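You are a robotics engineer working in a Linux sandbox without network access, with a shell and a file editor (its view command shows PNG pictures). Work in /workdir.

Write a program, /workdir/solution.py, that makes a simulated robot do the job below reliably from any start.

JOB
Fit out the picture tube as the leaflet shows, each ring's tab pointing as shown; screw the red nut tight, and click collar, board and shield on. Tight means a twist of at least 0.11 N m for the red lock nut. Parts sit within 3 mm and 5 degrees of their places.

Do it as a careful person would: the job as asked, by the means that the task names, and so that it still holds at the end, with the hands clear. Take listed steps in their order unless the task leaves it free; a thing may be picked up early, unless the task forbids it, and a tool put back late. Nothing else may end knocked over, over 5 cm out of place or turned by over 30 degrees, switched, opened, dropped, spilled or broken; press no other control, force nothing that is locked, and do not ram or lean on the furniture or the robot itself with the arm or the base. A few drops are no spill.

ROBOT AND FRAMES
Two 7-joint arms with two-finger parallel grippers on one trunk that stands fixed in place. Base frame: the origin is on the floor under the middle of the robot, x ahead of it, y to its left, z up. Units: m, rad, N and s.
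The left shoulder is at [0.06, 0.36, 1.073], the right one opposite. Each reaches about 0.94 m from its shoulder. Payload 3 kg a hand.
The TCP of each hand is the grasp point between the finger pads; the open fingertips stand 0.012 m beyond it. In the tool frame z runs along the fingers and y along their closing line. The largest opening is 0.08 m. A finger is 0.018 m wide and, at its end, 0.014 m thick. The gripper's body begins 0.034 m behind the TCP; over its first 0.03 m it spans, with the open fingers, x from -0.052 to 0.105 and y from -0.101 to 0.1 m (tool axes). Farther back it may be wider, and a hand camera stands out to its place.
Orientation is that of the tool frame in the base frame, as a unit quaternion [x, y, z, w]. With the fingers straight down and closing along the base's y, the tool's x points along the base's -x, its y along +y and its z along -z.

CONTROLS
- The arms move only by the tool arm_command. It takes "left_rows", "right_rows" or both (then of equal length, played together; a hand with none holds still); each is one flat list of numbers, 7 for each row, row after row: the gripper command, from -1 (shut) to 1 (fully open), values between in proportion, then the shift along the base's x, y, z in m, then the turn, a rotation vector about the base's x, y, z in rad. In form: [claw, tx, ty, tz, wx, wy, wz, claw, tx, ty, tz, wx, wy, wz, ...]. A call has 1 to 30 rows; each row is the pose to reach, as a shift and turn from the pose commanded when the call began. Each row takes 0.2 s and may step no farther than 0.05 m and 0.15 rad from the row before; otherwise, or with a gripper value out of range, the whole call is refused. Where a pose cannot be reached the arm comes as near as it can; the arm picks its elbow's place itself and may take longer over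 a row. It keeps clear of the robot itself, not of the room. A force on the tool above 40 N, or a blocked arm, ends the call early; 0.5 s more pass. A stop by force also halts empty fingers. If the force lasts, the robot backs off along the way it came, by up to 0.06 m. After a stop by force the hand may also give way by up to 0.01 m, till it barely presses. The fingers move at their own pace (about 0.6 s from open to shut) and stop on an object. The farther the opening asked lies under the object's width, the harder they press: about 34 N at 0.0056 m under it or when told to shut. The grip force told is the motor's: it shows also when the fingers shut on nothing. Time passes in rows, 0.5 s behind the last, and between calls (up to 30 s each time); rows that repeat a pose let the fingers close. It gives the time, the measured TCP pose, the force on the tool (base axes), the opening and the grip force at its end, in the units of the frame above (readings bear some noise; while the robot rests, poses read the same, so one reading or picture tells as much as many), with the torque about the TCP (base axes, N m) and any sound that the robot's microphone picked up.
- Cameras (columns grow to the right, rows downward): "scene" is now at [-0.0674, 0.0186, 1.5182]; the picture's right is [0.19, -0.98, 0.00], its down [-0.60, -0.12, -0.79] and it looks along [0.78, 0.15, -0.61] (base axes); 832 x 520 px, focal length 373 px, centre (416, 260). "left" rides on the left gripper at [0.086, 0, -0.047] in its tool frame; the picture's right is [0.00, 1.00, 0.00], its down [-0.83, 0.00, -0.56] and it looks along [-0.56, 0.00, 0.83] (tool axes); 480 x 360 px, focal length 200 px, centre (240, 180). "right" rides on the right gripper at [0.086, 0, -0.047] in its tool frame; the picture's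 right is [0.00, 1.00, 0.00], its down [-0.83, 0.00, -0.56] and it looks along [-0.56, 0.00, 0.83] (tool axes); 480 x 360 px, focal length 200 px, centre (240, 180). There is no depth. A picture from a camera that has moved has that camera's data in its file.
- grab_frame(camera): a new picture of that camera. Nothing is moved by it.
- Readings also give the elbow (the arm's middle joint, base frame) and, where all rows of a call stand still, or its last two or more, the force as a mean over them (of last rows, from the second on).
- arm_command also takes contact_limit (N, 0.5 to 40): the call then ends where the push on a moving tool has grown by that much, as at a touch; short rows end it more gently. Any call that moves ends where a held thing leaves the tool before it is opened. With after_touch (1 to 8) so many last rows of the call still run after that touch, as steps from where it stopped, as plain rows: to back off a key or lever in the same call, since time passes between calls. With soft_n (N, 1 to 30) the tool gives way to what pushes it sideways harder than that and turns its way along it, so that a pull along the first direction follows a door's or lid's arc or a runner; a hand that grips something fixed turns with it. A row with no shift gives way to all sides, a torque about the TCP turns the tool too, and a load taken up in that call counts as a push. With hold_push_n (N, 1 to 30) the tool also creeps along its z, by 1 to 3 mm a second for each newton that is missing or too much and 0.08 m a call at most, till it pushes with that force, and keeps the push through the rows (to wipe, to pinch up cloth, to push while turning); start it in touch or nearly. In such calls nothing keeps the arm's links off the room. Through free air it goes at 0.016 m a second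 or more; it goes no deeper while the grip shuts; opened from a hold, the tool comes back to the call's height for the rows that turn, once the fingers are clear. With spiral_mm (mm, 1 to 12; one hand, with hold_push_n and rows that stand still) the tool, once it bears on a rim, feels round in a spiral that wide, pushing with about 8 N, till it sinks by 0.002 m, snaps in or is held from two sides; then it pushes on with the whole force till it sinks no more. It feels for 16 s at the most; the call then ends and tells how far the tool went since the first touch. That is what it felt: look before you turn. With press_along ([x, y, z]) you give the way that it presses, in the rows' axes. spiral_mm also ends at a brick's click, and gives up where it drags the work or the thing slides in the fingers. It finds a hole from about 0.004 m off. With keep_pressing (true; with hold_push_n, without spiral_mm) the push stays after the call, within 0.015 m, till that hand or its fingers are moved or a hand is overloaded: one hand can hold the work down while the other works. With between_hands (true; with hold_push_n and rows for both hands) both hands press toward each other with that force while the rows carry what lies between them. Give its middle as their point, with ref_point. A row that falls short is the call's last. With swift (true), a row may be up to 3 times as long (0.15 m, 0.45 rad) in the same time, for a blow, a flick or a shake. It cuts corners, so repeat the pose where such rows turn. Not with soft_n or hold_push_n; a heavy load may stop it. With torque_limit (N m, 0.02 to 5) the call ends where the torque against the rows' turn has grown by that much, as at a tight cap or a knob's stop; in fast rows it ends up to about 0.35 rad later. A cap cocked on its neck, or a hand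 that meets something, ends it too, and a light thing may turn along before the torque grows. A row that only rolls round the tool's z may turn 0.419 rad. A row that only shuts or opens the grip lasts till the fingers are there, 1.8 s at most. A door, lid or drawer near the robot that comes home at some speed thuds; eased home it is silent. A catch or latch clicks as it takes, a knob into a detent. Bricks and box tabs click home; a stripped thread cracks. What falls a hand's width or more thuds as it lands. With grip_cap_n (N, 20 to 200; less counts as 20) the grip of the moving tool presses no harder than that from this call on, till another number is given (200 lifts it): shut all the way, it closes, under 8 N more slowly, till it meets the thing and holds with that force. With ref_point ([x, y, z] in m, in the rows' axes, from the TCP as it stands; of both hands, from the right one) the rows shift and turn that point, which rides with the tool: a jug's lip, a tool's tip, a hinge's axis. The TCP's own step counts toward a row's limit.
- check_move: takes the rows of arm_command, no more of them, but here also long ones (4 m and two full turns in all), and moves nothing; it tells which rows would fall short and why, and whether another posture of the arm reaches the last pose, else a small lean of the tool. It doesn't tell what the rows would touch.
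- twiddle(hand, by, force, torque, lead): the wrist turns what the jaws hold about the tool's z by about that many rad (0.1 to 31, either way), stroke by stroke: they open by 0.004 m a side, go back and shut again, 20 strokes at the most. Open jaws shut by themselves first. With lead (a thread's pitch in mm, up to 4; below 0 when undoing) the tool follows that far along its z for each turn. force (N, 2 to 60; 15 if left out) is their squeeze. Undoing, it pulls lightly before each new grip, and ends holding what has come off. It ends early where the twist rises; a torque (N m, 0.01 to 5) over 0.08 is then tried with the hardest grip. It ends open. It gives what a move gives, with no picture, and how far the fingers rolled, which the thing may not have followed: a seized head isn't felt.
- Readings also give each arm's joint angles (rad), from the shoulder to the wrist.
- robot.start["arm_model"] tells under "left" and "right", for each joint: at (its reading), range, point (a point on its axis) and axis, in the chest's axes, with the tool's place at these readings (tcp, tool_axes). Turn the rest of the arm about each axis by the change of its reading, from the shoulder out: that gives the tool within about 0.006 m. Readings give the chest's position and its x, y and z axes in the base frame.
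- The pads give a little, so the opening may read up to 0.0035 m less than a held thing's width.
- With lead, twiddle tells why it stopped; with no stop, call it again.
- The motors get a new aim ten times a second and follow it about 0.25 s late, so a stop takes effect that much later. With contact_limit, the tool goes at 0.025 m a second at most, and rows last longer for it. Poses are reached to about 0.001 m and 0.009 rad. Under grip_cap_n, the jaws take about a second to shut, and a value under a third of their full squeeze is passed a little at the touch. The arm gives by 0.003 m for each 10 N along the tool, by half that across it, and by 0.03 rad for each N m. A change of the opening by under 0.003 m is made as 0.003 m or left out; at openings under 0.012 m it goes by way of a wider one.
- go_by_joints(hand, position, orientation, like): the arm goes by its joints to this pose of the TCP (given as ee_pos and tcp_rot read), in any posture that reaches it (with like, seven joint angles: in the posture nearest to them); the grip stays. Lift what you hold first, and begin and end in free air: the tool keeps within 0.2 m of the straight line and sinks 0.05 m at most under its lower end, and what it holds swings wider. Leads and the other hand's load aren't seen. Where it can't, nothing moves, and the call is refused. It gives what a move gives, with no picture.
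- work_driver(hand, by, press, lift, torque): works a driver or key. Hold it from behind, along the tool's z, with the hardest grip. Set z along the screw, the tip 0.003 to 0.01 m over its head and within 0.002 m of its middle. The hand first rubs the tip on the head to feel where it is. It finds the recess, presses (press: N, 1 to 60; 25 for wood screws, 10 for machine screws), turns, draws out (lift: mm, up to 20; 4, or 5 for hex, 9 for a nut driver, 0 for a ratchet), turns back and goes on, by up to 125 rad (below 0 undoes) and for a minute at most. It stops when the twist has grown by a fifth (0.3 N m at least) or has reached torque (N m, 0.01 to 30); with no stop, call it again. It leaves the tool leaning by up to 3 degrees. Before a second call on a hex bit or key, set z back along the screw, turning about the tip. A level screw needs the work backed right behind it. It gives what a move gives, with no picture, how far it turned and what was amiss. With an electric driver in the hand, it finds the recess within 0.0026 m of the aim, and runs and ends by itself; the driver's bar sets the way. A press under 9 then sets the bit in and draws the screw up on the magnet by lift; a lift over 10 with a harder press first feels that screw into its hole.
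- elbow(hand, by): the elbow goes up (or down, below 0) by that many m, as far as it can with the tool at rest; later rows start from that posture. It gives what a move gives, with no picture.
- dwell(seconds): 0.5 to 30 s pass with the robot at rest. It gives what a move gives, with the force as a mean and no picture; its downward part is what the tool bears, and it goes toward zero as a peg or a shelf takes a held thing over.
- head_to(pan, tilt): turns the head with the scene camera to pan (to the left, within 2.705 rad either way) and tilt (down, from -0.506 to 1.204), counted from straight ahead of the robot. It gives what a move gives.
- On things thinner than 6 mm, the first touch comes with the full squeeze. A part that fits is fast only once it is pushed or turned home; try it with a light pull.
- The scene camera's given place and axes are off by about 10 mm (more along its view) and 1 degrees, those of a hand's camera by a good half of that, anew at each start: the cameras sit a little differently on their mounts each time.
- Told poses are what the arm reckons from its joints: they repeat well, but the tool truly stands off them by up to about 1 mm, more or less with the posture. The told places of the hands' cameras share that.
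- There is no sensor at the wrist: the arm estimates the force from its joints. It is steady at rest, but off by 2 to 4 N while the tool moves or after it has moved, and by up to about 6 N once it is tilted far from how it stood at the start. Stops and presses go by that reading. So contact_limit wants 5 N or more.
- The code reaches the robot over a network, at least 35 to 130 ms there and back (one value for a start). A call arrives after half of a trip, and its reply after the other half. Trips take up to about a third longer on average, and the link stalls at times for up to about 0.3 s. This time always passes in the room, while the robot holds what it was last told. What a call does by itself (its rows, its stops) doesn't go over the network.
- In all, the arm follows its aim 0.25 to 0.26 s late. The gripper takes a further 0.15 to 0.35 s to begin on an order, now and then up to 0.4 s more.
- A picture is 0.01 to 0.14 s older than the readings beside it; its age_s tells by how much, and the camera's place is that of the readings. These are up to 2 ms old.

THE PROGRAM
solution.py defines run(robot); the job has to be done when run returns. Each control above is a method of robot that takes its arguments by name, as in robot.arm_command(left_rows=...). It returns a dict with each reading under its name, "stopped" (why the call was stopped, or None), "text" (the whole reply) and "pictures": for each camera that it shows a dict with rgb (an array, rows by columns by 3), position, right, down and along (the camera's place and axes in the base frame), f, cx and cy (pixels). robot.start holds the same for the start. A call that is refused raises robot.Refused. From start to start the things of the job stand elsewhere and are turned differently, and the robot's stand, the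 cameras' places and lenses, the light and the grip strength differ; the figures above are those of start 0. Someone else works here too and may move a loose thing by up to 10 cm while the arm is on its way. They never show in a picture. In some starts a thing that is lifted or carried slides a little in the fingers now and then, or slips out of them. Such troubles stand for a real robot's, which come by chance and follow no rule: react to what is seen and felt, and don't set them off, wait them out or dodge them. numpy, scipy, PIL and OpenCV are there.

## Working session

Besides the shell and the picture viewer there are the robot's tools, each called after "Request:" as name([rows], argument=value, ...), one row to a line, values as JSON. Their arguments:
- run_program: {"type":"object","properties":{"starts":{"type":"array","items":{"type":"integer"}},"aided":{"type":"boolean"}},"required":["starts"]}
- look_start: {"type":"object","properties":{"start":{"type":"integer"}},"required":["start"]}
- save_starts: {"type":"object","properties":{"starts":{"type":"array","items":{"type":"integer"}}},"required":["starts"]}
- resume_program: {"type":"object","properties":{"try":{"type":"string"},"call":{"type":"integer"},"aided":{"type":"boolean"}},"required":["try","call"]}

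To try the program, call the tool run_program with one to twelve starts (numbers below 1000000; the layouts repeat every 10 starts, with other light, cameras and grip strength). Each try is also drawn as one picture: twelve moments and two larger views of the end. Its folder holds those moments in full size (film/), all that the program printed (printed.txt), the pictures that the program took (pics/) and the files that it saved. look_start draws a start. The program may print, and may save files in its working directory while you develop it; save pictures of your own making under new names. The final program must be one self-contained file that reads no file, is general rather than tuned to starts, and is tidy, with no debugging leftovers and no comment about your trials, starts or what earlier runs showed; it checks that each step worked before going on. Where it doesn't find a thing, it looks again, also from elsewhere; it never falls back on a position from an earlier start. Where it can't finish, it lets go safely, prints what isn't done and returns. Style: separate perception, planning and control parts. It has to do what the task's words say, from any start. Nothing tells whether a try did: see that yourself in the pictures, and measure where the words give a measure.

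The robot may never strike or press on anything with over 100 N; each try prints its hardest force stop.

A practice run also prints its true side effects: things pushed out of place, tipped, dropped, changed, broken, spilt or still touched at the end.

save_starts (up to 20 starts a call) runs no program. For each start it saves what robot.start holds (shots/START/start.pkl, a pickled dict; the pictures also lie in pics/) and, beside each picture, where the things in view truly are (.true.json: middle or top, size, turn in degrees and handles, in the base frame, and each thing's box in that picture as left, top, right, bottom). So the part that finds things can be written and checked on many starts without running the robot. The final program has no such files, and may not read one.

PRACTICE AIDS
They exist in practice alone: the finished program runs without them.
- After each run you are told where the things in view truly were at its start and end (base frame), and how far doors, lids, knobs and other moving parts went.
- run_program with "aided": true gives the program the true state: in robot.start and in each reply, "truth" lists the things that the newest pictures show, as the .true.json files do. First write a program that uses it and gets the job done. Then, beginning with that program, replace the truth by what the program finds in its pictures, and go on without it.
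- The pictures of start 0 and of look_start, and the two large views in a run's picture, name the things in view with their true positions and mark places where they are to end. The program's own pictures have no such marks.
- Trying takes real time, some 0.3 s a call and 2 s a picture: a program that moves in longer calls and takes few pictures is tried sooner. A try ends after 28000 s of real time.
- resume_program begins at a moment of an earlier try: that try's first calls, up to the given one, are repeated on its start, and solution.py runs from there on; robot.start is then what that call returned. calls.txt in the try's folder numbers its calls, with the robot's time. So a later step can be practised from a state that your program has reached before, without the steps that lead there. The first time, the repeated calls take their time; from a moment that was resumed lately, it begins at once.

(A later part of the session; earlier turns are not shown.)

```bash
cd /workdir; cat src/70_job.py
```

```text
# ======================================================================================
# The job
# ======================================================================================

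# Rounds of first views: the hand's turn outward, its lean, and how far ahead it goes.
FIRST_GLANCES = (((35, 25, 0.0), (0, 15, 0.06), (-35, 0, 0.03)),
                 ((-25, 25, 0.0), (15, 30, 0.04), (40, 0, 0.04)),
                 ((20, 10, -0.04), (0, 25, -0.02), (-20, 10, -0.04)))
# Where the cameras look in a survey: a point of the table (before its back edge, left of its
# middle), the turn of the view from the arm's direction, and its pitch from straight down.
STATIONS = {"right": ((0.36, -0.46, -40, 9), (0.26, -0.40, 10, 34), (0.40, -0.30, 40, 5), (0.29, -0.18, -10, 24)),
            "left": ((0.22, -0.02, 10, 24), (0.38, 0.02, -40, 5), (0.20, 0.21, -10, 34), (0.37, 0.26, 45, 9))}
NUT_TORQUE = 0.22  # N m: twice what counts as tight, too little to drag the rings round


class Job:
    """Fits the parts one by one, and looks before and after each step."""

    def __init__(self, robot):
        self.link = Link(robot)
        self.arms = [Arm(self.link, hand) for hand in HANDS]
        self.calibration = Calibration()
        self.scene = self.planner = None

    # Getting about and looking

    def look(self, arm):
        view = arm.view()
        self.calibration.correct(view)
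        return view

    def untwist(self, arm):
        joints = self.planner.untwisted(arm)
        if joints is not None:
            with contextlib.suppress(Failed):
                arm.take_posture(joints)

    def pass_to(self, arm, tool):
        """Takes an arm to a tool pose; an empty one goes in stages, between which its elbow is brought back up."""
        way = self.planner.way(arm, tool)
        if arm.load is not None:
            arm.travel(way)
            return
        self.untwist(arm)
        for stage in np.array_split(np.array(way), len(way) // 15 + 1):
            arm.travel(stage)
            self.untwist(arm)

    def go(self, arm, tool):
        """Takes an arm to a tool pose, with the other one out of the way."""
        for other in self.arms:
            if other is not arm:
                self.park(other)
        self.pass_to(arm, tool)

    def park(self, arm):
        """Swings an arm back to its own side, and then draws it in."""
        if not arm.parked:
            rest = self.planner.rest_pose(arm)
            self.pass_to(arm, shifted(rest, (0.13, 0, 0)))
            arm.move(rest)
            arm.parked = True

    def look_at(self, arm, point, distance, turn, pitch):
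        """A view of a point, in a list that is empty if the arm cannot get one."""
        tool = self.planner.viewpoint(arm, point, distance, arm.chain.bearing(point) + turn * DEG, pitch * DEG)
        if tool is None:
            return []
        try:
            self.go(arm, tool)
        except Failed:
            return []
        return [self.look(arm)]

    def nearest_arm(self, point):
        return min(self.arms, key=lambda arm: norm(point - arm.chain.shoulder))

    def tour(self, turn=0):
        """Views of the whole table."""
        table, views = self.scene.table, []
        for arm in self.arms[::-1]:
            for before, left, bearing, pitch in STATIONS[arm.hand]:
                point = apply(table.frame, np.array([table.half[0] - before, left, 0]))
                views += self.look_at(arm, point, 0.39, bearing + turn, pitch)
        return views

    def get_bearings(self):
        """Turns the hands about where they are till the cameras have shown the table; returns it."""
        calibration, starts = self.calibration, []
        for arm in self.arms:
            calibration.add(arm.view(self.link.robot.start["pictures"][arm.hand]))
            outward = (arm.aim[:3, 3] - arm.chain.shoulder) * [1, 1, 0]
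            starts.append(arm.aim[:3, 3] + 0.015 * UP - max(norm(outward) - 0.52, 0) * unit(outward))
        for glances in FIRST_GLANCES:
            for arm, start, side in zip(self.arms, starts, (1, -1)):
                for turn, lean, ahead in glances:
                    with contextlib.suppress(Failed):
                        arm.move(tool_pose(start + (ahead, 0, 0), side * turn * DEG, (0, lean * DEG)))
                        calibration.add(arm.view())
            table = calibration.solve() and find_table(calibration.views, calibration.points)
            if table:
                return table
        raise Failed("the table does not show in the pictures")

    def survey(self):
        """Finds how the cameras sit, the table, and all that is on it."""
        calibration = self.calibration
        self.scene = Scene(self.get_bearings())
        self.planner = Planner(self.scene, self.arms)
        for turn in (0, 25, -25):
            for view in self.tour(turn):
                calibration.add(view)
            calibration.solve()
            self.scene.table = find_table(calibration.views, calibration.points) or self.scene.table
            find_things(self.scene, self.scene.things, calibration.views, self.scene.table)
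            if not any(thing.lost for thing in self.scene.things):
                break
        if self.scene.tube.lost:
            raise Failed("the tube was not found")
        bodies = self.scene.others()
        leaflet = find_leaflet(calibration.views, calibration.points, self.scene.table, bodies)
        self.scene.fixtures = [leaflet] if leaflet else []
        self.scene.clutter = Clutter(calibration.views, self.scene.table, bodies + self.scene.fixtures)

    def find(self, thing):
        """Looks for a lost thing: on the tube and round its last place first, then all over the table.

        At times the first two are passed over, lest something there be taken for it again and again.
        Returns whether it has turned up in its seat.
        """
        scene, near_neck = self.scene, False
        thing.searches += 1
        if thing.frame is not None:
            place = thing.frame[:3, 3]
            arm, area = self.nearest_arm(place), scene.table.around(place, 0.16)
            near_neck = thing.seat is not None and norm((place - scene.tube.frame[:3, 3])[:2]) < 0.05
            if near_neck and not thing.misses and self.inspect(arm, thing):
                return True
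            if thing.lost and thing.searches % 3:
                middle = apply(area.frame, UP * thing.kind.height / 2)  # the hand stays over it, wherever it is
                review(scene, [view for turn, pitch in ((-35, 15), (35, 25))
                               for view in self.look_at(arm, middle, 0.3, turn, pitch)], area)
        for turn in (0, 30, -30):
            if thing.lost:
                review(scene, self.tour(turn), scene.table)
        if thing.lost and thing.seat is not None and self.inspect(self.nearest_arm(scene.tube.frame[:3, 3]), thing):
            return True
        if thing.lost:
            raise Missing(f"the {thing.kind.name} was not found")
        return False

    def gauge_tube(self):
        """Measures the tube closely from three sides."""
        top = apply(self.scene.tube.frame, 0.17 * UP)
        for _ in range(2):
            if self.scene.tube.lost:
                self.find(self.scene.tube)
            views = [view for turn in (60, 0, -60) for view in self.look_at(self.nearest_arm(top), top, 0.19, turn, 34)]
            track_tube(self.scene, views, 3 * MM)
            if not self.scene.tube.lost:
                self.scene.table.frame[2, 3] = self.scene.tube.frame[2, 3]
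                return
        raise Failed("the tube does not show where it stood")

    # Taking and setting down

    def hover(self, arm, part, target, opening):
        """Goes to just over the tool pose `target`, and measures the part from two sides on the way."""
        arm.opening, views = opening, []
        for tool in self.planner.glances(arm, target, opening):
            self.go(arm, tool)
            views.append(self.look(arm))
        confirm(self.scene, part, views)

    def approach(self, part, plan_for):
        """Hovers over a part till the pictures bear out the plan that `plan_for` makes; returns that plan."""
        plan, target = None, None
        for _ in range(6):
            if part.lost:
                self.find(part)
            if plan is None or not self.planner.still_good(part, plan):
                plan = plan_for(part)
            if plan is None:
                return None
            wanted = plan.start(self.planner.resting(part))
            if target is not None and close(wanted, target, 12 * MM, 20 * DEG) and not plan.arm.parked:
                return plan
            target = wanted
            self.hover(plan.arm, part, target, plan.opening)
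            if part.lost:
                plan = target = None
        raise Failed(f"the {part.kind.name} does not show clearly enough to be taken")

    def take(self, part, plan):
        """Grips a part from the hover over it, and lifts it."""
        arm, grasp, scene = plan.arm, plan.grasp, self.scene
        frame = self.planner.resting(part)
        target = plan.start(frame)
        tips = apply(target, fingertips(arm.opening))
        room = (tips[:, 2] - scene.floor(tips)).min()
        arm.move(raised(target, 0.025))
        arm.settle(arm.aim)
        by_touch = room < 2.5 * MM
        part.misses.append(grasp)
        touched = arm.sink(target[2, 3], (room + 4 * MM) * by_touch)
        if touched and arm.height > target[2, 3] + 2.5 * MM:
            raise Failed(f"the fingers met something on the way to the {part.kind.name}")
        if touched and by_touch:
            frame = raised(frame, arm.height + room - target[2, 3])
            arm.move(raised(arm.aim, max(room, 0.5 * MM)))
        arm.set_fingers(0)
        if not -5 * MM < arm.gap - grasp.width < 2.5 * MM:
            part.lost = True
            arm.set_fingers(grasp.opening)
            raise Failed(f"the fingers did not close on the {part.kind.name}")
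        arm.load, arm.taken_at, part.views = part, arm.aim, []
        arm.grip = squared(inverse(arm.tool) @ frame, grasp, part.kind)
        arm.move(raised(arm.aim, 0.012), 0.006)
        arm.move(raised(arm.aim, 0.035), 0.02)
        part.misses = []
        self.check_grip(arm, self.look(arm))

    def check_grip(self, arm, view):
        grip = held_pose(self.scene, arm.load, arm.grip, view)
        if grip is not None:
            arm.grip = grip
        arm.load.frame = arm.tool @ arm.grip

    def let_go(self, arm):
        """Opens the fingers a little and lifts the hand off the part."""
        part = arm.load
        part.frame = arm.tool @ arm.grip
        arm.set_fingers(min(arm.gap + 12 * MM, 80 * MM))
        self.back_off(arm)

    def back_off(self, arm):
        arm.move(raised(arm.aim, 0.045), 0.015)

    def set_down(self, arm, goal):
        """Puts the held part down at a free spot."""
        part = arm.load
        self.go(arm, raised(goal, 0.03) @ inverse(arm.grip))
        self.check_grip(arm, self.look(arm))
        arm.move(raised(goal, 0.018) @ inverse(arm.grip))
        arm.sink(arm.aim[2, 3] - 0.018, 0.01)
        arm.move(raised(arm.aim, 0.3 * MM))
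        self.let_go(arm)
        part.frame = placed_at(part.frame, np.r_[part.frame[:2, 3], goal[2, 3]])

    def drag(self, part, plan):
        """Slides a part under the shut fingertips, from the hover over it."""
        arm, start = plan.arm, plan.start(self.planner.resting(part))
        arm.move(raised(start, 0.02))
        arm.set_fingers(0)
        if arm.sink(start[2, 3], 8 * MM) and arm.height < start[2, 3] + 6 * MM:
            site = apply(arm.aim @ inverse(plan.press), np.zeros(3))
            shares = np.linspace(0, 1, np.clip(int(norm(plan.shift) / (5 * MM)), 8, 25) + 1)
            arm.press(8, [plan.tool(site, share) for share in (0, 0, *shares, 1, 1)])
            part.frame = shifted(part.frame, plan.shift)
        part.lost, part.views = True, []
        self.back_off(arm)

    def rake(self, part):
        """Draws a part that no hand reaches nearer with the yoke, while that is loose; returns whether it did."""
        yoke = self.scene.parts[1]
        if yoke is part or yoke not in self.scene.loose:
            return False
        self.lay_ready(yoke)
        plan = self.approach(yoke, lambda yoke: self.planner.raking(yoke, part))
        if plan:
            self.take(yoke, plan)
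            self.go(plan.arm, raised(plan.hook, 0.035))
            part.lost, part.views = True, []
            plan.arm.sink(plan.hook[2, 3])
            plan.arm.move(shifted(plan.arm.aim, plan.shift), 4 * MM)
            self.back_off(plan.arm)
            self.set_down(plan.arm, plan.goal)
        return plan is not None

    def turn_over(self, giver):
        """Passes the held part to the other hand, which takes it by its underside and sets it down."""
        part, taker = giver.load, self.arms[giver is self.arms[0]]
        offer, catch, grasp = self.planner.handover(giver, taker)
        self.go(giver, offer)
        giver.settle(offer)
        taker.opening = grasp.opening
        self.pass_to(taker, catch @ pose(-0.1 * UP))
        taker.settle(catch @ pose(-0.02 * UP))
        if not taker.follow(line(taker.aim, catch, 3 * MM), contact_limit=8):
            taker.set_fingers(0)
        passed = abs(taker.gap - grasp.width) < 4 * MM
        empty = giver if passed else taker
        empty.set_fingers(grasp.width + 25 * MM)
        if passed:
            taker.load, taker.grip, taker.taken_at = part, inverse(grasp.tool), giver.taken_at
        empty.move(empty.aim @ pose(-0.1 * UP), 0.015)
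        if not passed:
            raise Failed(f"the {part.kind.name} did not pass from hand to hand")
        self.set_down(taker, self.planner.spot_for_load(taker))

    def straddle_neck(self, arm, tool, opening):
        """Lowers the open fingers on either side of the neck, to about the pose `tool`."""
        arm.opening = opening
        self.go(arm, raised(tool, 0.045))
        track_tube(self.scene, [self.look(arm)], 1 * MM)
        tool = placed_at(tool, np.r_[self.scene.tube.frame[:2, 3], tool[2, 3]])
        arm.settle(raised(tool, 0.035))
        if arm.sink(tool[2, 3]):
            raise Failed("the fingers did not get round the neck")

    def make_room(self, part):
        """Slides the tube aside if that lets a hand get at a part; returns whether it did."""
        tube, plan = self.scene.tube, self.planner.making_room(part)
        if plan:
            self.straddle_neck(plan.arm, plan.start(tube.frame), plan.opening)
            plan.arm.set_fingers(0)
            try:
                plan.arm.haul(plan.goal[:3, 3] - tube.frame[:3, 3])
            finally:
                tube.frame, part.views = plan.goal, []
                plan.arm.set_fingers(plan.opening)
            self.back_off(plan.arm)
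            self.gauge_tube()
        return plan is not None

    def carry_off(self, part, plan):
        if isinstance(plan, Drag):
            self.drag(part, plan)
        else:
            self.take(part, plan)
            self.set_down(plan.arm, plan.goal)

    def clear(self, part):
        """Takes away what lies on a part."""
        for _ in range(4):
            for other in self.scene.burdens(part)[:1]:
                plan = self.approach(other, lambda other: self.planner.shifting(other, part))
                if plan:
                    self.carry_off(other, plan)

    def bring_near(self, part):
        """Shifts a part till an arm can take it straight to its seat; returns that plan, with the arm over the part."""
        if len(part.misses) == 2:
            self.make_room(part)
        for _ in range(6):
            plan = self.approach(part, self.planner.next_move)
            if plan and plan.fits:
                return plan
            if plan:
                self.carry_off(part, plan)
            elif not (part.searches and (self.make_room(part) or self.rake(part))):
                break
        part.lost = True
        raise Failed(f"the {part.kind.name} is out of reach")

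    def lay_ready(self, part):
        """Brings a part within reach ahead of its turn."""
        if part.lost or not self.planner.fitting(part):
            self.bring_near(part)

    # Fitting

    def line_up(self, arm, turn):
        """Holds the part over its seat, turned by the pose `turn`; returns the tool pose at which to let go."""
        part, planner = arm.load, self.planner
        goal = self.scene.seat_of(part) @ turn
        height = planner.hover_height(part.kind, goal)
        self.go(arm, raised(goal, height) @ inverse(planner.carried(part, arm.grip)))
        view = self.look(arm)
        self.check_grip(arm, view)
        track_tube(self.scene, [view], 1 * MM)
        if self.scene.tube.lost:
            raise Failed("the tube does not show where it stood")
        goal, tool = self.scene.seat_of(part) @ turn, inverse(planner.carried(part, arm.grip))
        release = planner.release_pose(part.kind, goal, tool)
        if not planner.feasible(arm, release):
            raise Failed(f"the {part.kind.name} sits badly in the fingers")
        arm.settle(raised(goal, height - 5 * MM) @ tool)
        return release

    def put_on(self, arm, release):
        """Lowers the held part over the neck, and pushes if it is to click; returns whether it went on."""
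        kind, level = arm.load.kind, release[2, 3]

        def stuck():
            arm.sink(level, 0 if kind in THIN else 4 * MM)
            return kind is not COIL and arm.height > level + (YOKE_PLAY if kind is YOKE else 5 * MM)
        if stuck():
            arm.press(15 if kind in CLICKING else 8, spiral_mm=4)
            if kind not in CLICKING:
                return not stuck()
        if kind not in CLICKING:
            return True
        if not self.link.fast:
            arm.press(29)
        return self.link.fast or arm.height < level + 5 * MM

    def press_home(self, arm):
        """Lets go of a part that slides in the fingers instead of clicking, and pushes on its top."""
        part = arm.load
        part.frame = placed_at(arm.tool @ arm.grip, np.r_[(arm.tool @ arm.grip)[:2, 3], self.scene.seat_of(part)[2, 3]])
        yaw, lean = yaw_and_lean(arm.aim)
        top = part.frame[:3, 3] + UP * FLAT_TOPS.get(part.kind, part.kind.height)
        tool = shifted(press_pose(yaw, np.round(lean, 1)), top)
        arm.set_fingers(arm.gap + 12 * MM)
        arm.settle(raised(tool, 0.012))
        arm.set_fingers(PAST_NECK if part.kind is COLLAR else 0)
        arm.sink(tool[2, 3], 4 * MM)
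        arm.press(30)
        self.back_off(arm)

    def bring(self, part):
        """Takes a part from where it lies to its seat; returns the arm that did it."""
        self.clear(part)
        plan = self.bring_near(part)
        turn = upright((0, 0, 0), yaw_of(inverse(self.scene.seat_of(part)) @ plan.goal))
        self.take(part, plan)
        for _ in range(3):
            if self.put_on(plan.arm, self.line_up(plan.arm, turn)):
                if part.kind in CLICKING and not self.link.fast:
                    self.press_home(plan.arm)
                else:
                    self.let_go(plan.arm)
                return plan.arm
            self.back_off(plan.arm)
        raise Failed(f"the {part.kind.name} does not go on")

    def turn_tab(self, ring):
        """Sweeps the tab of a ring on the sleeve to its place, step by step; returns the arm that did it."""
        seat = self.scene.seat_of(ring)
        off = wrap(yaw_of(ring.frame) - yaw_of(seat))
        for left in np.linspace(off, 0, int(abs(off) / (22 * DEG)) + 2)[1:]:
            arm, tool = self.planner.pinch(ring, seat @ upright((0, 0, 0), left))
            arm.opening = PINCH_OPENING
            self.go(arm, raised(tool, 0.05))
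            arm.settle(raised(tool, 0.03))
            blocked = arm.sink(tool[2, 3])
            if not blocked:
                arm.set_fingers(0)
                arm.set_fingers(20 * MM)
            self.back_off(arm)
            if blocked:
                break
        return arm

    def centre(self, coil):
        """Slides the coil to the middle of the tube's base; returns the arm that did it."""
        plan = self.planner.centring(coil)
        plan.arm.opening = plan.opening
        self.go(plan.arm, raised(plan.start(coil.frame), 0.045))
        self.drag(coil, plan)
        return plan.arm

    def tighten(self, nut):
        """Screws the nut down the sleeve till it is tight; returns the arm that did it."""
        arm, tool = self.planner.wrench(nut)
        self.straddle_neck(arm, tool, 52 * MM)
        if not any(arm.twist(14, NUT_TORQUE) for _ in range(3)):
            raise Failed("the nut does not get tight")
        self.back_off(arm)
        return arm

    def inspect(self, arm, part):
        """Looks where a part has ended up on the tube; returns whether that is its place.

        At first it has to be well within what is allowed; after some mending, just within will do.
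        """
        scene, seat, views = self.scene, part.seat, [self.look(arm)]
        if part.kind.period == np.pi and part.frame is not None and part.frame[:3, 0] @ scene.seat_of(part)[:3, 0] < 0:
            seat = seat @ upright((0, 0, 0), np.pi)
        limit = min(0.6 + 0.1 * part.inspections, 1.0)
        part.inspections += 1
        for turn in (-45, 45, None):
            goal = scene.tube.frame @ seat
            frame = fitted_pose(scene, part, goal, views)
            track_tube(scene, views, 1.5 * MM, [Body(part.kind, goal if frame is None else frame)])
            off = np.inf if frame is None or scene.tube.lost else misfit(part, frame, scene.tube.frame @ seat)
            if turn is None or off < 0.8 * limit:
                break
            views += self.look_at(arm, goal[:3, 3], 0.12 + 1.5 * part.kind.radius, turn, 40)
        part.lost = frame is None
        if frame is not None:
            part.frame, part.views = frame, views
        return off < limit

    def work_on(self, part):
        """Fits a part, or mends how it sits; returns the arm that is over it afterwards."""
        height = self.scene.height_on_neck(part)
        if part.kind is COIL and height < 5 * MM:
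            return self.centre(part)
        if part.kind in RINGS and height < DOWN:
            return self.turn_tab(part)
        if part.kind is SPACER and height < DOWN:
            return self.nearest_arm(part.frame[:3, 3])
        if part.kind is NUT:
            if height > 9 * MM and not self.link.fast:
                self.bring(part)
            return self.tighten(part)
        return self.bring(part)

    def attempt(self, part):
        """One try to get a part into its place."""
        if part.kind in CLICKING and self.link.fast:
            return
        if self.scene.tube.lost:
            self.gauge_tube()
        if part.lost and not self.link.fast and self.find(part) and part.kind not in (NUT, *CLICKING):
            return
        arm = self.work_on(part)
        if part.kind in CLICKING and not self.link.fast:
            part.lost = True
            raise Failed(f"the {part.kind.name} does not click")
        if part.kind not in CLICKING and not self.inspect(arm, part):
            raise Failed(f"the {part.kind.name} is not in its place")

    def recover(self):
        """Frees the hands after a step that failed; a part that is caught on the neck is left there."""
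        for arm in self.arms:
            if not arm.parked:
                caught = arm.follow(line(arm.aim, raised(arm.aim, 0.04), 0.004), contact_limit=15)
                if caught and arm.load is not None:
                    arm.load.frame = arm.tool @ arm.grip
                    if self.scene.height_on_neck(arm.load) < 0.03:
                        arm.load.lost = True
                        self.let_go(arm)
            if arm.load is not None:
                self.set_down(arm, self.planner.spot_for_load(arm))

    def persist(self, step, part, tries):
        """Tries a step till it works; returns the last trouble if it never does."""
        last = None
        for _ in range(tries):
            try:
                if last:
                    self.recover()
                return step(part)
            except TROUBLES as trouble:
                last = trouble
                if isinstance(trouble, Missing):
                    break
        with contextlib.suppress(*TROUBLES):
            self.recover()
        return last

    def run(self):
        self.survey()
        self.gauge_tube()
        board, shield = self.scene.parts[-2:]
        for part in self.scene.parts:
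            self.link.fast = False
            trouble = self.persist(self.attempt, part, 8)
            if trouble:
                raise trouble
            self.scene.mount(part)
            if part.kind in (COIL, YOKE):  # while the neck is bare, the hands get past it more easily
                self.persist(self.lay_ready, board, 2)
            if part.kind is COLLAR:  # the tube can be moved only till the board is on
                self.persist(self.lay_ready, shield, 2)

    def withdraw(self):
        """Lets go of anything that is still held, once it is borne, and takes the hands away."""
        for arm in self.arms:
            with contextlib.suppress(*TROUBLES):
                if arm.load is not None:
                    arm.sink(self.scene.table.level)
                    self.let_go(arm)
                if self.planner:
                    self.park(arm)


def run(robot):
    job = Job(robot)
    try:
        job.run()
    except TROUBLES as trouble:
        left = [part.kind for part in job.scene.loose] if job.scene else [kind for kind, _ in LEAFLET]
        print(f"Stopped: {trouble}. Not fitted: {', '.join(kind.name for kind in left)}.")
    job.withdraw()
```

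```bash
cd /workdir; cat src/60_control.py; cat src/40_scene.py; cat dbg.py; cat mkres.py; cat sim_board.txt | tail -20; cat sim_yoke.txt | tail
```

```text
# ======================================================================================
# Control
# ======================================================================================

class Link:
    """The line to the robot; it keeps the latest readings, and whether a part has clicked or come tight (`fast`)."""

    def __init__(self, robot):
        self.robot, self.readings, self.fast = robot, robot.start, False

    def call(self, control, **arguments):
        try:
            reply = getattr(self.robot, control)(**arguments)
        except self.robot.Refused as refusal:
            raise Failed(f"{control} was refused: {refusal}") from refusal
        if "left_ee_pos" in reply:
            self.readings = reply
        self.fast |= "heard: snap" in reply["text"] or "rose to the torque" in reply["text"]
        return reply


class Arm:
    """One arm with its hand and camera.

    `aim` is the pose that it was last told, `opening` the finger gap that it was last told,
    `load` the part that it holds, `grip` that part's pose in the tool frame, and `taken_at`
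    the tool pose at which it took it.
    """

    GIVE = 0.62 * MM  # how far the aim lies beyond the tool for each newton of a push

    def __init__(self, link, hand):
        self.link, self.hand = link, hand
        start = link.readings
        chest = pose(start["chest position"], Rotation.from_matrix(np.transpose(start["chest axes"])).as_rotvec())
        self.chain = Chain(start["arm_model"][hand], chest)
        self.aim, self.opening = self.tool, self.gap
        self.mount = inverse(self.tool) @ camera_pose(start["pictures"][hand])
        self.load, self.grip, self.taken_at, self.parked = None, None, None, False

    def _read(self, name):
        return np.array(self.link.readings[f"{self.hand}_{name}"], float)

    @property
    def tool(self):
        return pose(self._read("ee_pos"), Rotation.from_quat(self._read("tcp_rot")).as_rotvec())

    @property
    def height(self):
        return self.tool[2, 3]

    @property
    def joints(self):
        return self._read("joint angles")

    @property
    def gap(self):
        return float(self._read("finger_gap"))

    @property
    def force(self):
        return self._read("contact_force")

    def view(self, picture=None):
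        if picture is None:
            picture = self.link.call("grab_frame", camera=self.hand)["pictures"][self.hand]
        return View(picture, self.hand, camera_pose(picture) @ inverse(self.mount), self.gap)

    def _send(self, steps, **options):
        """Plays rows, given as steps from the aim, and keeps the aim true to the arm."""
        claw = float(np.clip(self.opening / 0.04 - 1, -1, 1))
        rows = [float(number) for step in steps for number in (claw, *step)]
        reply = self.link.call("arm_command", **{f"{self.hand}_rows": rows}, **options)
        self.aim, self.parked = nudged(self.aim, steps[-1]), False
        off = step_between(self.aim, self.tool)
        if reply["stopped"] or norm(off[:3]) > 2 * MM:
            self.aim = nudged(self.aim, np.r_[off[:3], off[3:] * (1 if norm(off[3:]) > 0.02 else 0.2)])
        else:
            self.aim = nudged(self.aim, 0.15 * off)
        if self.load is not None and self.opening == 0 and ("thing left" in reply["text"] or self.gap < 3 * MM):
            self.load.frame, self.load.lost = self.tool @ self.grip, True
            name, self.load = self.load.kind.name, None
            raise Failed(f"the {name} slipped out of the fingers")
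        return reply

    def follow(self, tools, **options):
        """Goes through tool poses; returns the reason if it was stopped on the way."""
        tools = list(tools)
        while tools:
            steps, last = [], self.aim
            while tools and len(steps) < 30 and (not steps or norm(steps[-1][3:]) < 2.6):
                step = step_between(last, tools[0])
                excess = max(norm(step[:3]) / 0.048, norm(step[3:]) / 0.146)
                last = nudged(last, step / np.ceil(excess)) if excess > 1 else tools.pop(0)
                steps.append(step_between(self.aim, last))
            reply = self._send(steps, **options)
            off = step_between(last, self.tool)
            if reply["stopped"] or norm(off[:3]) > 0.012 or norm(off[3:]) > 0.08:
                return reply["stopped"] or "it fell short"
        return None

    def travel(self, tools):
        """Goes through tool poses in free air and comes to rest."""
        trouble = self.follow([*tools, tools[-1]])
        if trouble:
            raise Failed(f"the {self.hand} arm did not get through ({trouble})")

    def take_posture(self, joints):
        """Brings the arm into another posture with the tool where it is."""
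        reply = self.link.call("go_by_joints", hand=self.hand, position=self.aim[:3, 3].tolist(),
                               orientation=Rotation.from_matrix(self.aim[:3, :3]).as_quat().tolist(),
                               like=joints.tolist())
        if reply["stopped"]:
            self.aim = self.tool

    def move(self, tool, step=0.04):
        self.travel(line(self.aim, tool, step))

    def settle(self, tool):
        """Goes to a pose close by, as exactly as it can."""
        self.move(tool)
        for _ in range(2):
            off = step_between(self.tool, tool)
            if norm(off[:2]) < 0.3 * MM and norm(off[3:]) < 0.5 * DEG:
                break
            self._send([0.7 * off] * 2)

    def sink(self, level, beyond=0.0):
        """Lowers the tool gently to a level or `beyond` it; returns whether a touch stopped it.

        After a touch well over that level it goes on for as long as it gets deeper.
        """
        for _ in range(4):
            before = self.height
            goal = raised(self.aim, min(level - beyond - self.aim[2, 3], 0))
            if self.follow(line(self.aim, goal, 3 * MM), contact_limit=6) is None:
                return False
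            if self.height < level + 2.5 * MM or self.height > before - 2 * MM:
                break
        return True

    def set_fingers(self, opening):
        self.opening = opening
        self._send([np.zeros(6)] * 2)
        if opening > 0:
            self.load = None

    def press(self, force, tools=None, **options):
        """Pushes straight down for two seconds or while going through poses, then eases off."""
        steps = [step_between(self.aim, tool) for tool in tools] if tools else [np.zeros(6)] * 10
        if not self._send(steps, hold_push_n=force, press_along=[0, 0, -1], **options)["stopped"]:
            self._send([np.r_[UP * self.GIVE * self.force[2] * share, 0, 0, 0] for share in (0.5, 0.9, 0.9)])

    def haul(self, shift):
        """Takes the weight of the heavy thing in the fingers, which barely lifts it, and shifts it."""
        start, lifted = self.aim, raised(self.aim, 8.5 * MM)
        self.travel([*line(start, lifted, 4 * MM), lifted, *line(lifted, shifted(lifted, shift), 4 * MM),
                     *line(shifted(lifted, shift), shifted(start, shift), 4 * MM)])

    def twist(self, angle, torque):
        """Screws on what lies between the jaws; returns whether the torque was met."""
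        reply = self.link.call("twiddle", hand=self.hand, by=angle, force=15, torque=torque, lead=1.0)
        self.aim, self.opening = self.tool, self.gap
        return "rose to the torque" in reply["text"]


class Part(Body):
    """A thing of the job.  `views` holds the views taken of it where it now lies."""

    def __init__(self, kind, seat=None):
        super().__init__(kind, None)
        self.seat, self.lost, self.views = seat, True, []
        self.misses, self.searches, self.inspections = [], 0, 0


class Scene:
    """What is known of the table and of all that is on it."""

    def __init__(self, table):
        self.table, self.clutter, self.fixtures = table, None, []
        self.tube, self.stands = Part(TUBE), [Part(kind) for kind in STANDS]
        self.parts = [Part(kind, seat) for kind, seat in LEAFLET]
        self.loose = list(self.parts)

    @property
    def things(self):
        return [self.tube, *self.loose, *self.stands]

    def others(self, *without):
        return [thing for thing in self.things if thing.frame is not None and thing not in without]

    def seat_of(self, part):
        return self.tube.frame @ part.seat

    def height_on_neck(self, part):
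        """How far over its seat a part sits round the neck; infinite if it is elsewhere."""
        offset = part.frame[:3, 3] - self.seat_of(part)[:3, 3]
        return offset[2] if norm(offset[:2]) < 8 * MM else np.inf

    def burdens(self, part):
        """The loose parts that lie on a part or against it, not those that it lies on."""
        found = []
        for other in self.loose:
            if other is not part and other.frame is not None:
                skin = apply(other.frame, other.kind.skin)
                touching = apply(inverse(part.frame), skin[part.distance(skin, 0.01) < 3 * MM])
                if len(touching) and touching[:, 2].mean() > MM and other.frame[2, 3] > part.frame[2, 3] - 3 * MM:
                    found.append(other)
        return found

    def mount(self, part):
        """From now on the part counts as a piece of the tube."""
        self.loose.remove(part)
        part.views = []
        shape = self.tube.kind.shape + [Moved(solid, part.seat) for solid in part.kind.shape]
        self.tube.kind = Kind(TUBE.name, shape, TUBE.period, TUBE.mistakes)

    def off_plates(self, points):
        """How far points lie beside the nearest plate of a stand, as seen from above; negative over one."""
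        plates = [Area(stand.frame, stand.kind.shape[0].high[:2]) for stand in self.stands if stand.frame is not None]
        return np.min([np.ones(len(points)), *(-plate.inset(points) for plate in plates)], 0)

    def floor(self, points):
        """The level of the table or of a stand's plate under each point."""
        return self.table.level + PLATE * (self.off_plates(points) < MM)

    def room_for(self, thing, frame):
        """How far a thing at the pose `frame` would stay from the table's edges, the clutter and each other thing."""
        skin, body = apply(frame, thing.kind.skin), Body(thing.kind, frame)
        apart = [body.distance(apply(other.frame, other.kind.skin)) for other in self.others(thing) + self.fixtures]
        return [distances.min() for distances in (self.table.inset(skin), self.clutter.distance(skin), *apart)]

    def distance(self, points, without=None, reach=0.1):
        """The distance of points from all but the floor; beyond `reach`, a lower bound of it.

        Walls are assumed behind the table and a little beyond its ends.  Till the things on it
        are mapped, the whole table counts as covered.
        """
        local = apply(inverse(self.table.frame), points)
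        distances = np.minimum(self.table.half[0] - local[:, 0], self.table.half[1] + 0.23 - np.abs(local[:, 1]))
        if self.clutter is None:
            return np.minimum(distances, np.maximum(local[:, 2] - 0.24, -self.table.inset(points)))
        bodies = [Body(POSTS.get(thing.kind, thing.kind), thing.frame) for thing in self.others(without)]
        bodies += [Body(BULGE, self.tube.frame), *self.fixtures]
        return np.min([distances, self.clutter.distance(points), *(body.distance(points, reach) for body in bodies)], 0)




# ---- development wrapper (never in the final file) ----
import pickle, time as _time, sys as _sys, traceback as _tb
np.set_printoptions(precision=1, suppress=True, linewidth=200)
_TN = {'tube': 'picture tube', 'coil': 'blue degaussing coil', 'yoke': 'deflection yoke', 'purple ring': 'purple magnet ring', 'green ring': 'green magnet ring', 'yellow ring': 'yellow magnet ring', 'spacer': 'white spacer', 'nut': 'red lock nut', 'collar': 'steel neck collar', 'board': 'brown neck board', 'shield': 'tin shield', 'ring board': 'ring board', 'yoke rest': 'yoke rest', 'board rest': 'board rest'}
class _D: truth = []; n = 0; t = 0; calls = 0; log = None; job = None; depth = 0
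def _log(*a):
    if _D.log is None: _D.log = open('log.txt', 'w')
    print('%4.0f c%-3d' % (_D.t, _D.calls) + ' ' * _D.depth, *a, file=_D.log, flush=True)
def _err(kind, frame):
    if frame is None: return 'None'
    T = [t for t in _D.truth or [] if t['name'] == _TN[kind.name]]
    s = '%s y%.0f t%.0f' % (np.round(frame[:3, 3] * 1000, 1).tolist(), yaw_of(frame) / DEG, tilt_of(frame) / DEG)
    if not T: return s
    lo, hi = kind.skin.min(0), kind.skin.max(0); m = (lo + hi) / 2
    if kind.name == 'yoke': m = np.array([0, 0, 0.035])
    if kind.name == 'tube': m = np.array([0, 0, 0.108])
    c = apply(frame, m); t = min(T, key=lambda t: norm(t['centre'] - c))
    return s + ' ERR %s yaw %.0f tilt %d' % ((c - t['centre']) * 1000, wrap(yaw_of(frame) - (t['yaw'] - 90) * DEG, kind.period) / DEG if kind.period else 0, t['tilt'])
_call = Link.call
def _c(self, control, **a):
    r = _call(self, control, **a); _D.calls += 1; _D.t = r.get('time', _D.t)
    if control == 'grab_frame': _D.truth = r.get('truth')
    else:
        h = a.get('hand') or ('left' if 'left_rows' in a else 'right')
        x = [l.split("joints allow a turn about the tool's z of: ")[0][:130] if 'joints allow' not in l or control != 'twiddle' else l[-130:] for l in r['text'].split('\n') if 'joints allow' not in l or control == 'twiddle']
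        x = [l for l in x if not l.startswith('stops so far')]
        x = [l[:130].replace('the force on the tool changed by as much as was asked', 'TOUCH').split('; the commanded')[0] for l in x if not l.startswith(('left_', 'right_', 'time', 'chest', 'head'))]
        o = {k: v for k, v in a.items() if not k.endswith('rows') and k not in ('press_along', 'hand')}
        e = r[h + '_elbow']; _D.elb = min(getattr(_D, 'elb', 0), e[1])
        if control == 'go_by_joints': o = {}; _D.elbows = getattr(_D, 'elbows', 0) + 1
        if x or o: _log(' ', h[0], control[:7], o, np.round(np.array(r[h + '_ee_pos']) * 1000, 1).tolist(), 'F', r[h + '_contact_force'], 'gap', r[h + '_finger_gap'], 'J3', r[h + '_joint angles'][2], x)
    return r
Link.call = _c
_view = Arm.view
def _v(self, picture=None):
    v = _view(self, picture); _D.n += 1; v.n = _D.n
    pickle.dump((dict(rgb=v.rgb, f=v.focal, cx=240., cy=180., position=v.told[:3, 3], right=v.told[:3, 0], down=v.told[:3, 1], along=v.told[:3, 2]), v.hand, v.tool, v.gap, _D.truth), open('v%03d.pkl' % _D.n, 'wb'))
    return v
Arm.view = _v
def _state():
    j = _D.job; sc = j.scene
    return dict(mount=j.calibration.mount, tint=j.calibration.tint, table=(sc.table.frame, sc.table.half), frames=[None if t.frame is None else t.frame.copy() for t in [sc.tube, sc.stands[0], *sc.parts, *sc.stands[1:]]], loose=[p in sc.loose for p in sc.parts], lost=[t.lost for t in [sc.tube, sc.stands[0], *sc.parts, *sc.stands[1:]]])
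def _wrap(name, before, after):
    f = globals()[name]
    def g(*a, **k):
        b = before(*a, **k); st = _state(); t0 = _time.process_time(); _D.fits = []; r = f(*a, **k)
        pickle.dump((st, b), open('%s%03d.pkl' % (name, _D.n), 'wb'))
        _log(name, 'v%d' % _D.n, after(r, *a, **k), '|', ' '.join('%.2f/%.2f' % x for x in _D.fits[:8])); return r
    globals()[name] = g
_fit = Fit.__init__
def _fi(self, *a, **k): _fit(self, *a, **k); _D.fits.append((self.score, self.support))
Fit.__init__ = _fi; _D.fits = []
_ix = lambda p: _D.job.scene.parts.index(p)
_wrap('confirm', lambda sc, p, vs: (_ix(p), [v.n for v in vs], [v.n for v in p.views]), lambda r, sc, p, vs: '%s %s%s' % (p.kind.name, _err(p.kind, p.frame), ' LOST' * int(p.lost)))
_wrap('held_pose', lambda sc, p, g, v: (_ix(p), g, v.n), lambda r, sc, p, g, v: '%s %s d%s' % (p.kind.name, _err(p.kind, v.tool @ (g if r is None else r)), 'NONE' if r is None else step_between(g, r) / np.repeat([MM, DEG], 3)))
_wrap('track_tube', lambda sc, vs, sl, *a: ([v.n for v in vs], sl), lambda r, sc, *a: _err(sc.tube.kind, sc.tube.frame) + ' LOST' * int(sc.tube.lost))
_wrap('fitted_pose', lambda sc, p, g, vs: (_ix(p), g, [v.n for v in vs]), lambda r, sc, p, g, vs: '%s %s off%s' % (p.kind.name, _err(p.kind, r), '' if r is None else step_between(g, r) / np.repeat([MM, DEG], 3)))
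_wrap('find_things', lambda sc, th, vs, ar: ([v.n for v in vs], (ar.frame, ar.half), [t.kind.name for t in th]), lambda r, sc, th, vs, ar: '; '.join('%s %s' % (t.kind.name, 'LOST' if t.lost else np.round(t.frame[:3, 3] * 1000).astype(int).tolist()) for t in th))
def _step(name):
    f = getattr(Job, name)
    def g(self, *a):
        d = []
        for x in a:
            if isinstance(x, Part): d.append(x.kind.name)
            if isinstance(x, Transfer): d.append('%s yaw %.0f lean %.0f cost %.1f goal %s' % (x.arm.hand, x.grasp.yaw / DEG, x.grasp.lean / DEG, x.cost, np.round(x.goal[:3, 3], 3).tolist()))
            if isinstance(x, Drag): d.append('%s shift %s turn %.0f' % (x.arm.hand, x.shift * 1000, x.turn / DEG))
        if name != 'go': _log(name.upper(), *d)
        _D.depth += 1
        try: return f(self, *a)
        except Failed as e:
            if not hasattr(e, 'seen'): e.seen = 1; _log('FAILED', e); print('%.0f %s: %s' % (_D.t, name, str(e)[:110]))
            raise
        finally: _D.depth -= 1
    setattr(Job, name, g)
for _n in ('go', 'survey', 'find', 'gauge_tube', 'take', 'set_down', 'drag', 'line_up', 'put_on', 'tighten', 'attempt', 'recover', 'approach', 'turn_tab', 'centre', 'press_home', 'rake', 'make_room'):
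    if hasattr(Job, _n): _step(_n)
_init = Job.__init__
def _i(self, robot): _D.job = self; _init(self, robot); pickle.dump(robot.start, open('start.pkl', 'wb'))
Job.__init__ = _i
_sv = Job.survey
def _s(self):
    _sv(self); sc = self.scene
    pickle.dump(((sc.table.frame, sc.table.half), (sc.clutter.corner, np.float16(sc.clutter.grid)), [(b.frame, b.kind.shape[0].low, b.kind.shape[0].high) for b in sc.fixtures]), open('room.pkl', 'wb'))
Job.survey = _s
_run = run
def run(robot):
    t0 = _time.process_time()
    try: _run(robot)
    except Exception: print(_tb.format_exc()[-900:])
    print('cpu %.0f views %d elbow %.3f x%d loose %s' % (_time.process_time() - t0, _D.n, _D.elb, getattr(_D, 'elbows', 0), [p.kind.name for p in _D.job.scene.loose] if _D.job.scene else None))
"mkres.py run start state_pickle 'code' -> solution.py that resumes with that state"
import sys,base64,zlib,pickle,subprocess,textwrap
subprocess.run('./mk.sh',shell=True)
from off import *
d=D(int(sys.argv[1]),int(sys.argv[2])); st=P(d,sys.argv[3])[0]; start=P(d,'start')
for p in start['pictures'].values(): p['rgb']=None
start.pop('truth',None)
blob=base64.b64encode(zlib.compress(pickle.dumps((st,start,P(d,'room'))))).decode()
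open('solution.py','a').write('''
import base64, zlib
_BLOB = %r
class _Proxy:
    def __init__(s, r, start): s.__dict__.update(r=r, start=start)
    def __getattr__(s, k): return getattr(s.r, k)
def run(robot):
    st, start, (tb, (corner, g), fx) = pickle.loads(zlib.decompress(base64.b64decode(_BLOB)))
    job = Job(_Proxy(robot, start)); job.link.readings = robot.start
    job.calibration.mount, job.calibration.tint = st['mount'], st['tint']
    sc = job.scene = Scene(Area(*st['table'])); job.planner = Planner(sc, job.arms); parts = sc.parts
    for t, f, l in zip([sc.tube, sc.stands[0], *sc.parts, *sc.stands[1:]], st['frames'], st['lost']): t.frame, t.lost = f, l
    for p, l in zip(sc.parts, st['loose']):
        if not l: sc.mount(p)
    c = Clutter.__new__(Clutter); c.corner, c.grid = corner, np.float64(g); sc.clutter = c
    sc.fixtures = [Body(Kind('leaflet', [Box(None, *np.c_[lo, hi] / MM)]), f) for f, lo, hi in fx]
    for a in job.arms: a.aim, a.opening = a.tool, a.gap
    def do(*ix):
        for i in ix:
            job.link.fast = False; t = job.persist(job.attempt, parts[i], 4)
            if t: raise t
            sc.mount(parts[i])
    try:
%s
    except Exception: print(_tb.format_exc()[-900:])
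    job.withdraw()
''' % (blob,textwrap.indent(sys.argv[4],' '*8)))
board L1 s2 [787. 394.] ok 12s coi:l0.9 yok:l0.9 shi:r>1.6 boa:l0.3 shi:l1.0
board L2 s2 [955. 216.] ok 22s yok:l>0.6 coi:l1.4 boa:drag boa:drag yok:l0.9 nut:r>0.8 boa:l0.3 shi:l2.5
board L3 s2 [879. 412.] ok 17s coi:l0.8 yok:l>4.8 yok:l1.0 boa:l5.0 shi:r6.7
board L4 s2 [873. 208.] ok 17s yok:l>0.7 coi:l0.6 boa:drag yok:l1.1 boa:l3.6 shi:l1.1
board L5 s2 [829. 502.] ok 16s coi:l0.8 yok:l0.9 boa:l0.7 shi:l5.2
board L6 s2 [918. 483.] ok 16s yok:l>0.6 coi:l0.6 yok:l1.1 boa:l6.0 shi:r6.6
board L7 s2 [ 787. -390.] ok 12s coi:r0.8 yok:r1.4 boa:r4.5 shi:r6.1
board L8 s2 [993. 519.] FAIL the board is out of reach 74s yok:l>0.6 coi:l0.6 RECOVER ROOM[0. 0.] yok:l>-0.3 RAKE1 yok:l>-1.2 RAKE0 RECOVER yok:l1.3 ROOM[0. 0.] RAKE0 RECOVER
board L9 s2 [839. 546.] ok 22s coi:l0.9 boa:drag yok:l>4.1 yok:l1.1 boa:l0.3 shi:l1.2
board L0 s3 [909. 214.] ok 24s yok:l>0.5 coi:l0.6 boa:drag boa:l>1.1 yok:l1.0 nut:r>1.3 shi:r>2.2 boa:l0.1 shi:l0.9
board L1 s3 [841. 512.] ok 14s coi:l0.9 yok:l0.9 shi:r>1.6 boa:l0.5 shi:l1.0
board L2 s3 [969. 216.] ok 27s yok:l>0.6 coi:l1.4 boa:drag boa:drag boa:drag boa:drag yok:l0.9 nut:r>0.8 boa:l0.3 shi:l2.5
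board L3 s3 [910. 428.] FAIL the left arm has no free way 220s coi:l0.8 RECOVER yok:l>4.8 yok:l1.0
board L4 s3 [856. 218.] ok 27s yok:l>0.7 coi:l0.6 yok:l1.1 boa:l6.0 shi:l1.1
board L5 s3 [772. 522.] ok 28s coi:l1.2 boa:l>4.4 yok:l0.9 boa:l0.7 shi:l5.2
board L6 s3 [929. 469.] ok 30s yok:l>0.6 coi:l0.6 boa:l>3.6 yok:l1.1 boa:l0.6 shi:r6.6
board L7 s3 [ 784. -392.] ok 20s coi:r0.8 yok:r1.4 boa:r0.7 shi:r6.1
board L8 s3 [976. 468.] ok 36s yok:l>0.6 coi:l0.6 boa:drag boa:drag yok:l1.3 boa:l0.8 shi:l5.5
board L9 s3 [803. 551.] ok 33s coi:l0.9 boa:l>4.6 yok:l>3.9 yok:l1.1 boa:l0.2 shi:l1.2
board L0 s4 [994. 289.] ok 40s yok:l>0.5 coi:l0.6 RECOVER ROOM[-26. -15.] boa:l>9.8 yok:l1.0 boa:l0.5 shi:r6.0
shield L8 s1 [638. -71.] ok 75s yok:l>0.6 coi:l0.6 boa:drag boa:drag boa:drag ROOM[0. 0.] RAKE0 RECOVER yok:l1.3 boa:l>3.6 boa:l0.6 shi:l1.2
shield L9 s1 [643.  31.] ok 24s coi:l0.9 yok:l>3.9 yok:l1.1 boa:l0.8 shi:l1.5
shield L0 s2 [ 778. -277.] ok 31s yok:l>0.5 coi:l0.6 boa:drag boa:l>2.7 yok:l1.0 shi:drag shi:r>1.4 boa:l0.1 shi:l1.0
shield L1 s2 [ 589. -180.] ok 21s coi:l0.9 yok:l0.9 shi:r>1.7 boa:l0.3 shi:l1.0
shield L2 s2 [606. 176.] ok 51s yok:l>0.6 coi:l1.4 boa:drag boa:l>5.8 yok:l0.9 nut:r>0.8 boa:l0.2 shi:l1.0
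shield L3 s2 [ 687. -320.] ok 26s coi:l0.8 boa:drag yok:l>4.8 yok:l1.0 boa:l1.8 shi:r6.0
shield L4 s2 [ 645. -139.] ok 29s yok:l>0.7 coi:l0.6 boa:drag boa:l>5.3 yok:l1.1 boa:l0.5 shi:l1.1
shield L5 s2 [ 669. -216.] ok 23s coi:l0.8 yok:l0.9 boa:l1.2 shi:r6.9
shield L6 s2 [600. -69.] ok 16s yok:l>0.6 coi:l0.6 yok:l1.1 boa:l4.0 shi:l1.1
shield L7 s2 [ 393. -479.] ok 22s coi:r0.8 boa:r>4.0 yok:r1.4 shi:drag boa:r0.1 shi:r6.2
```

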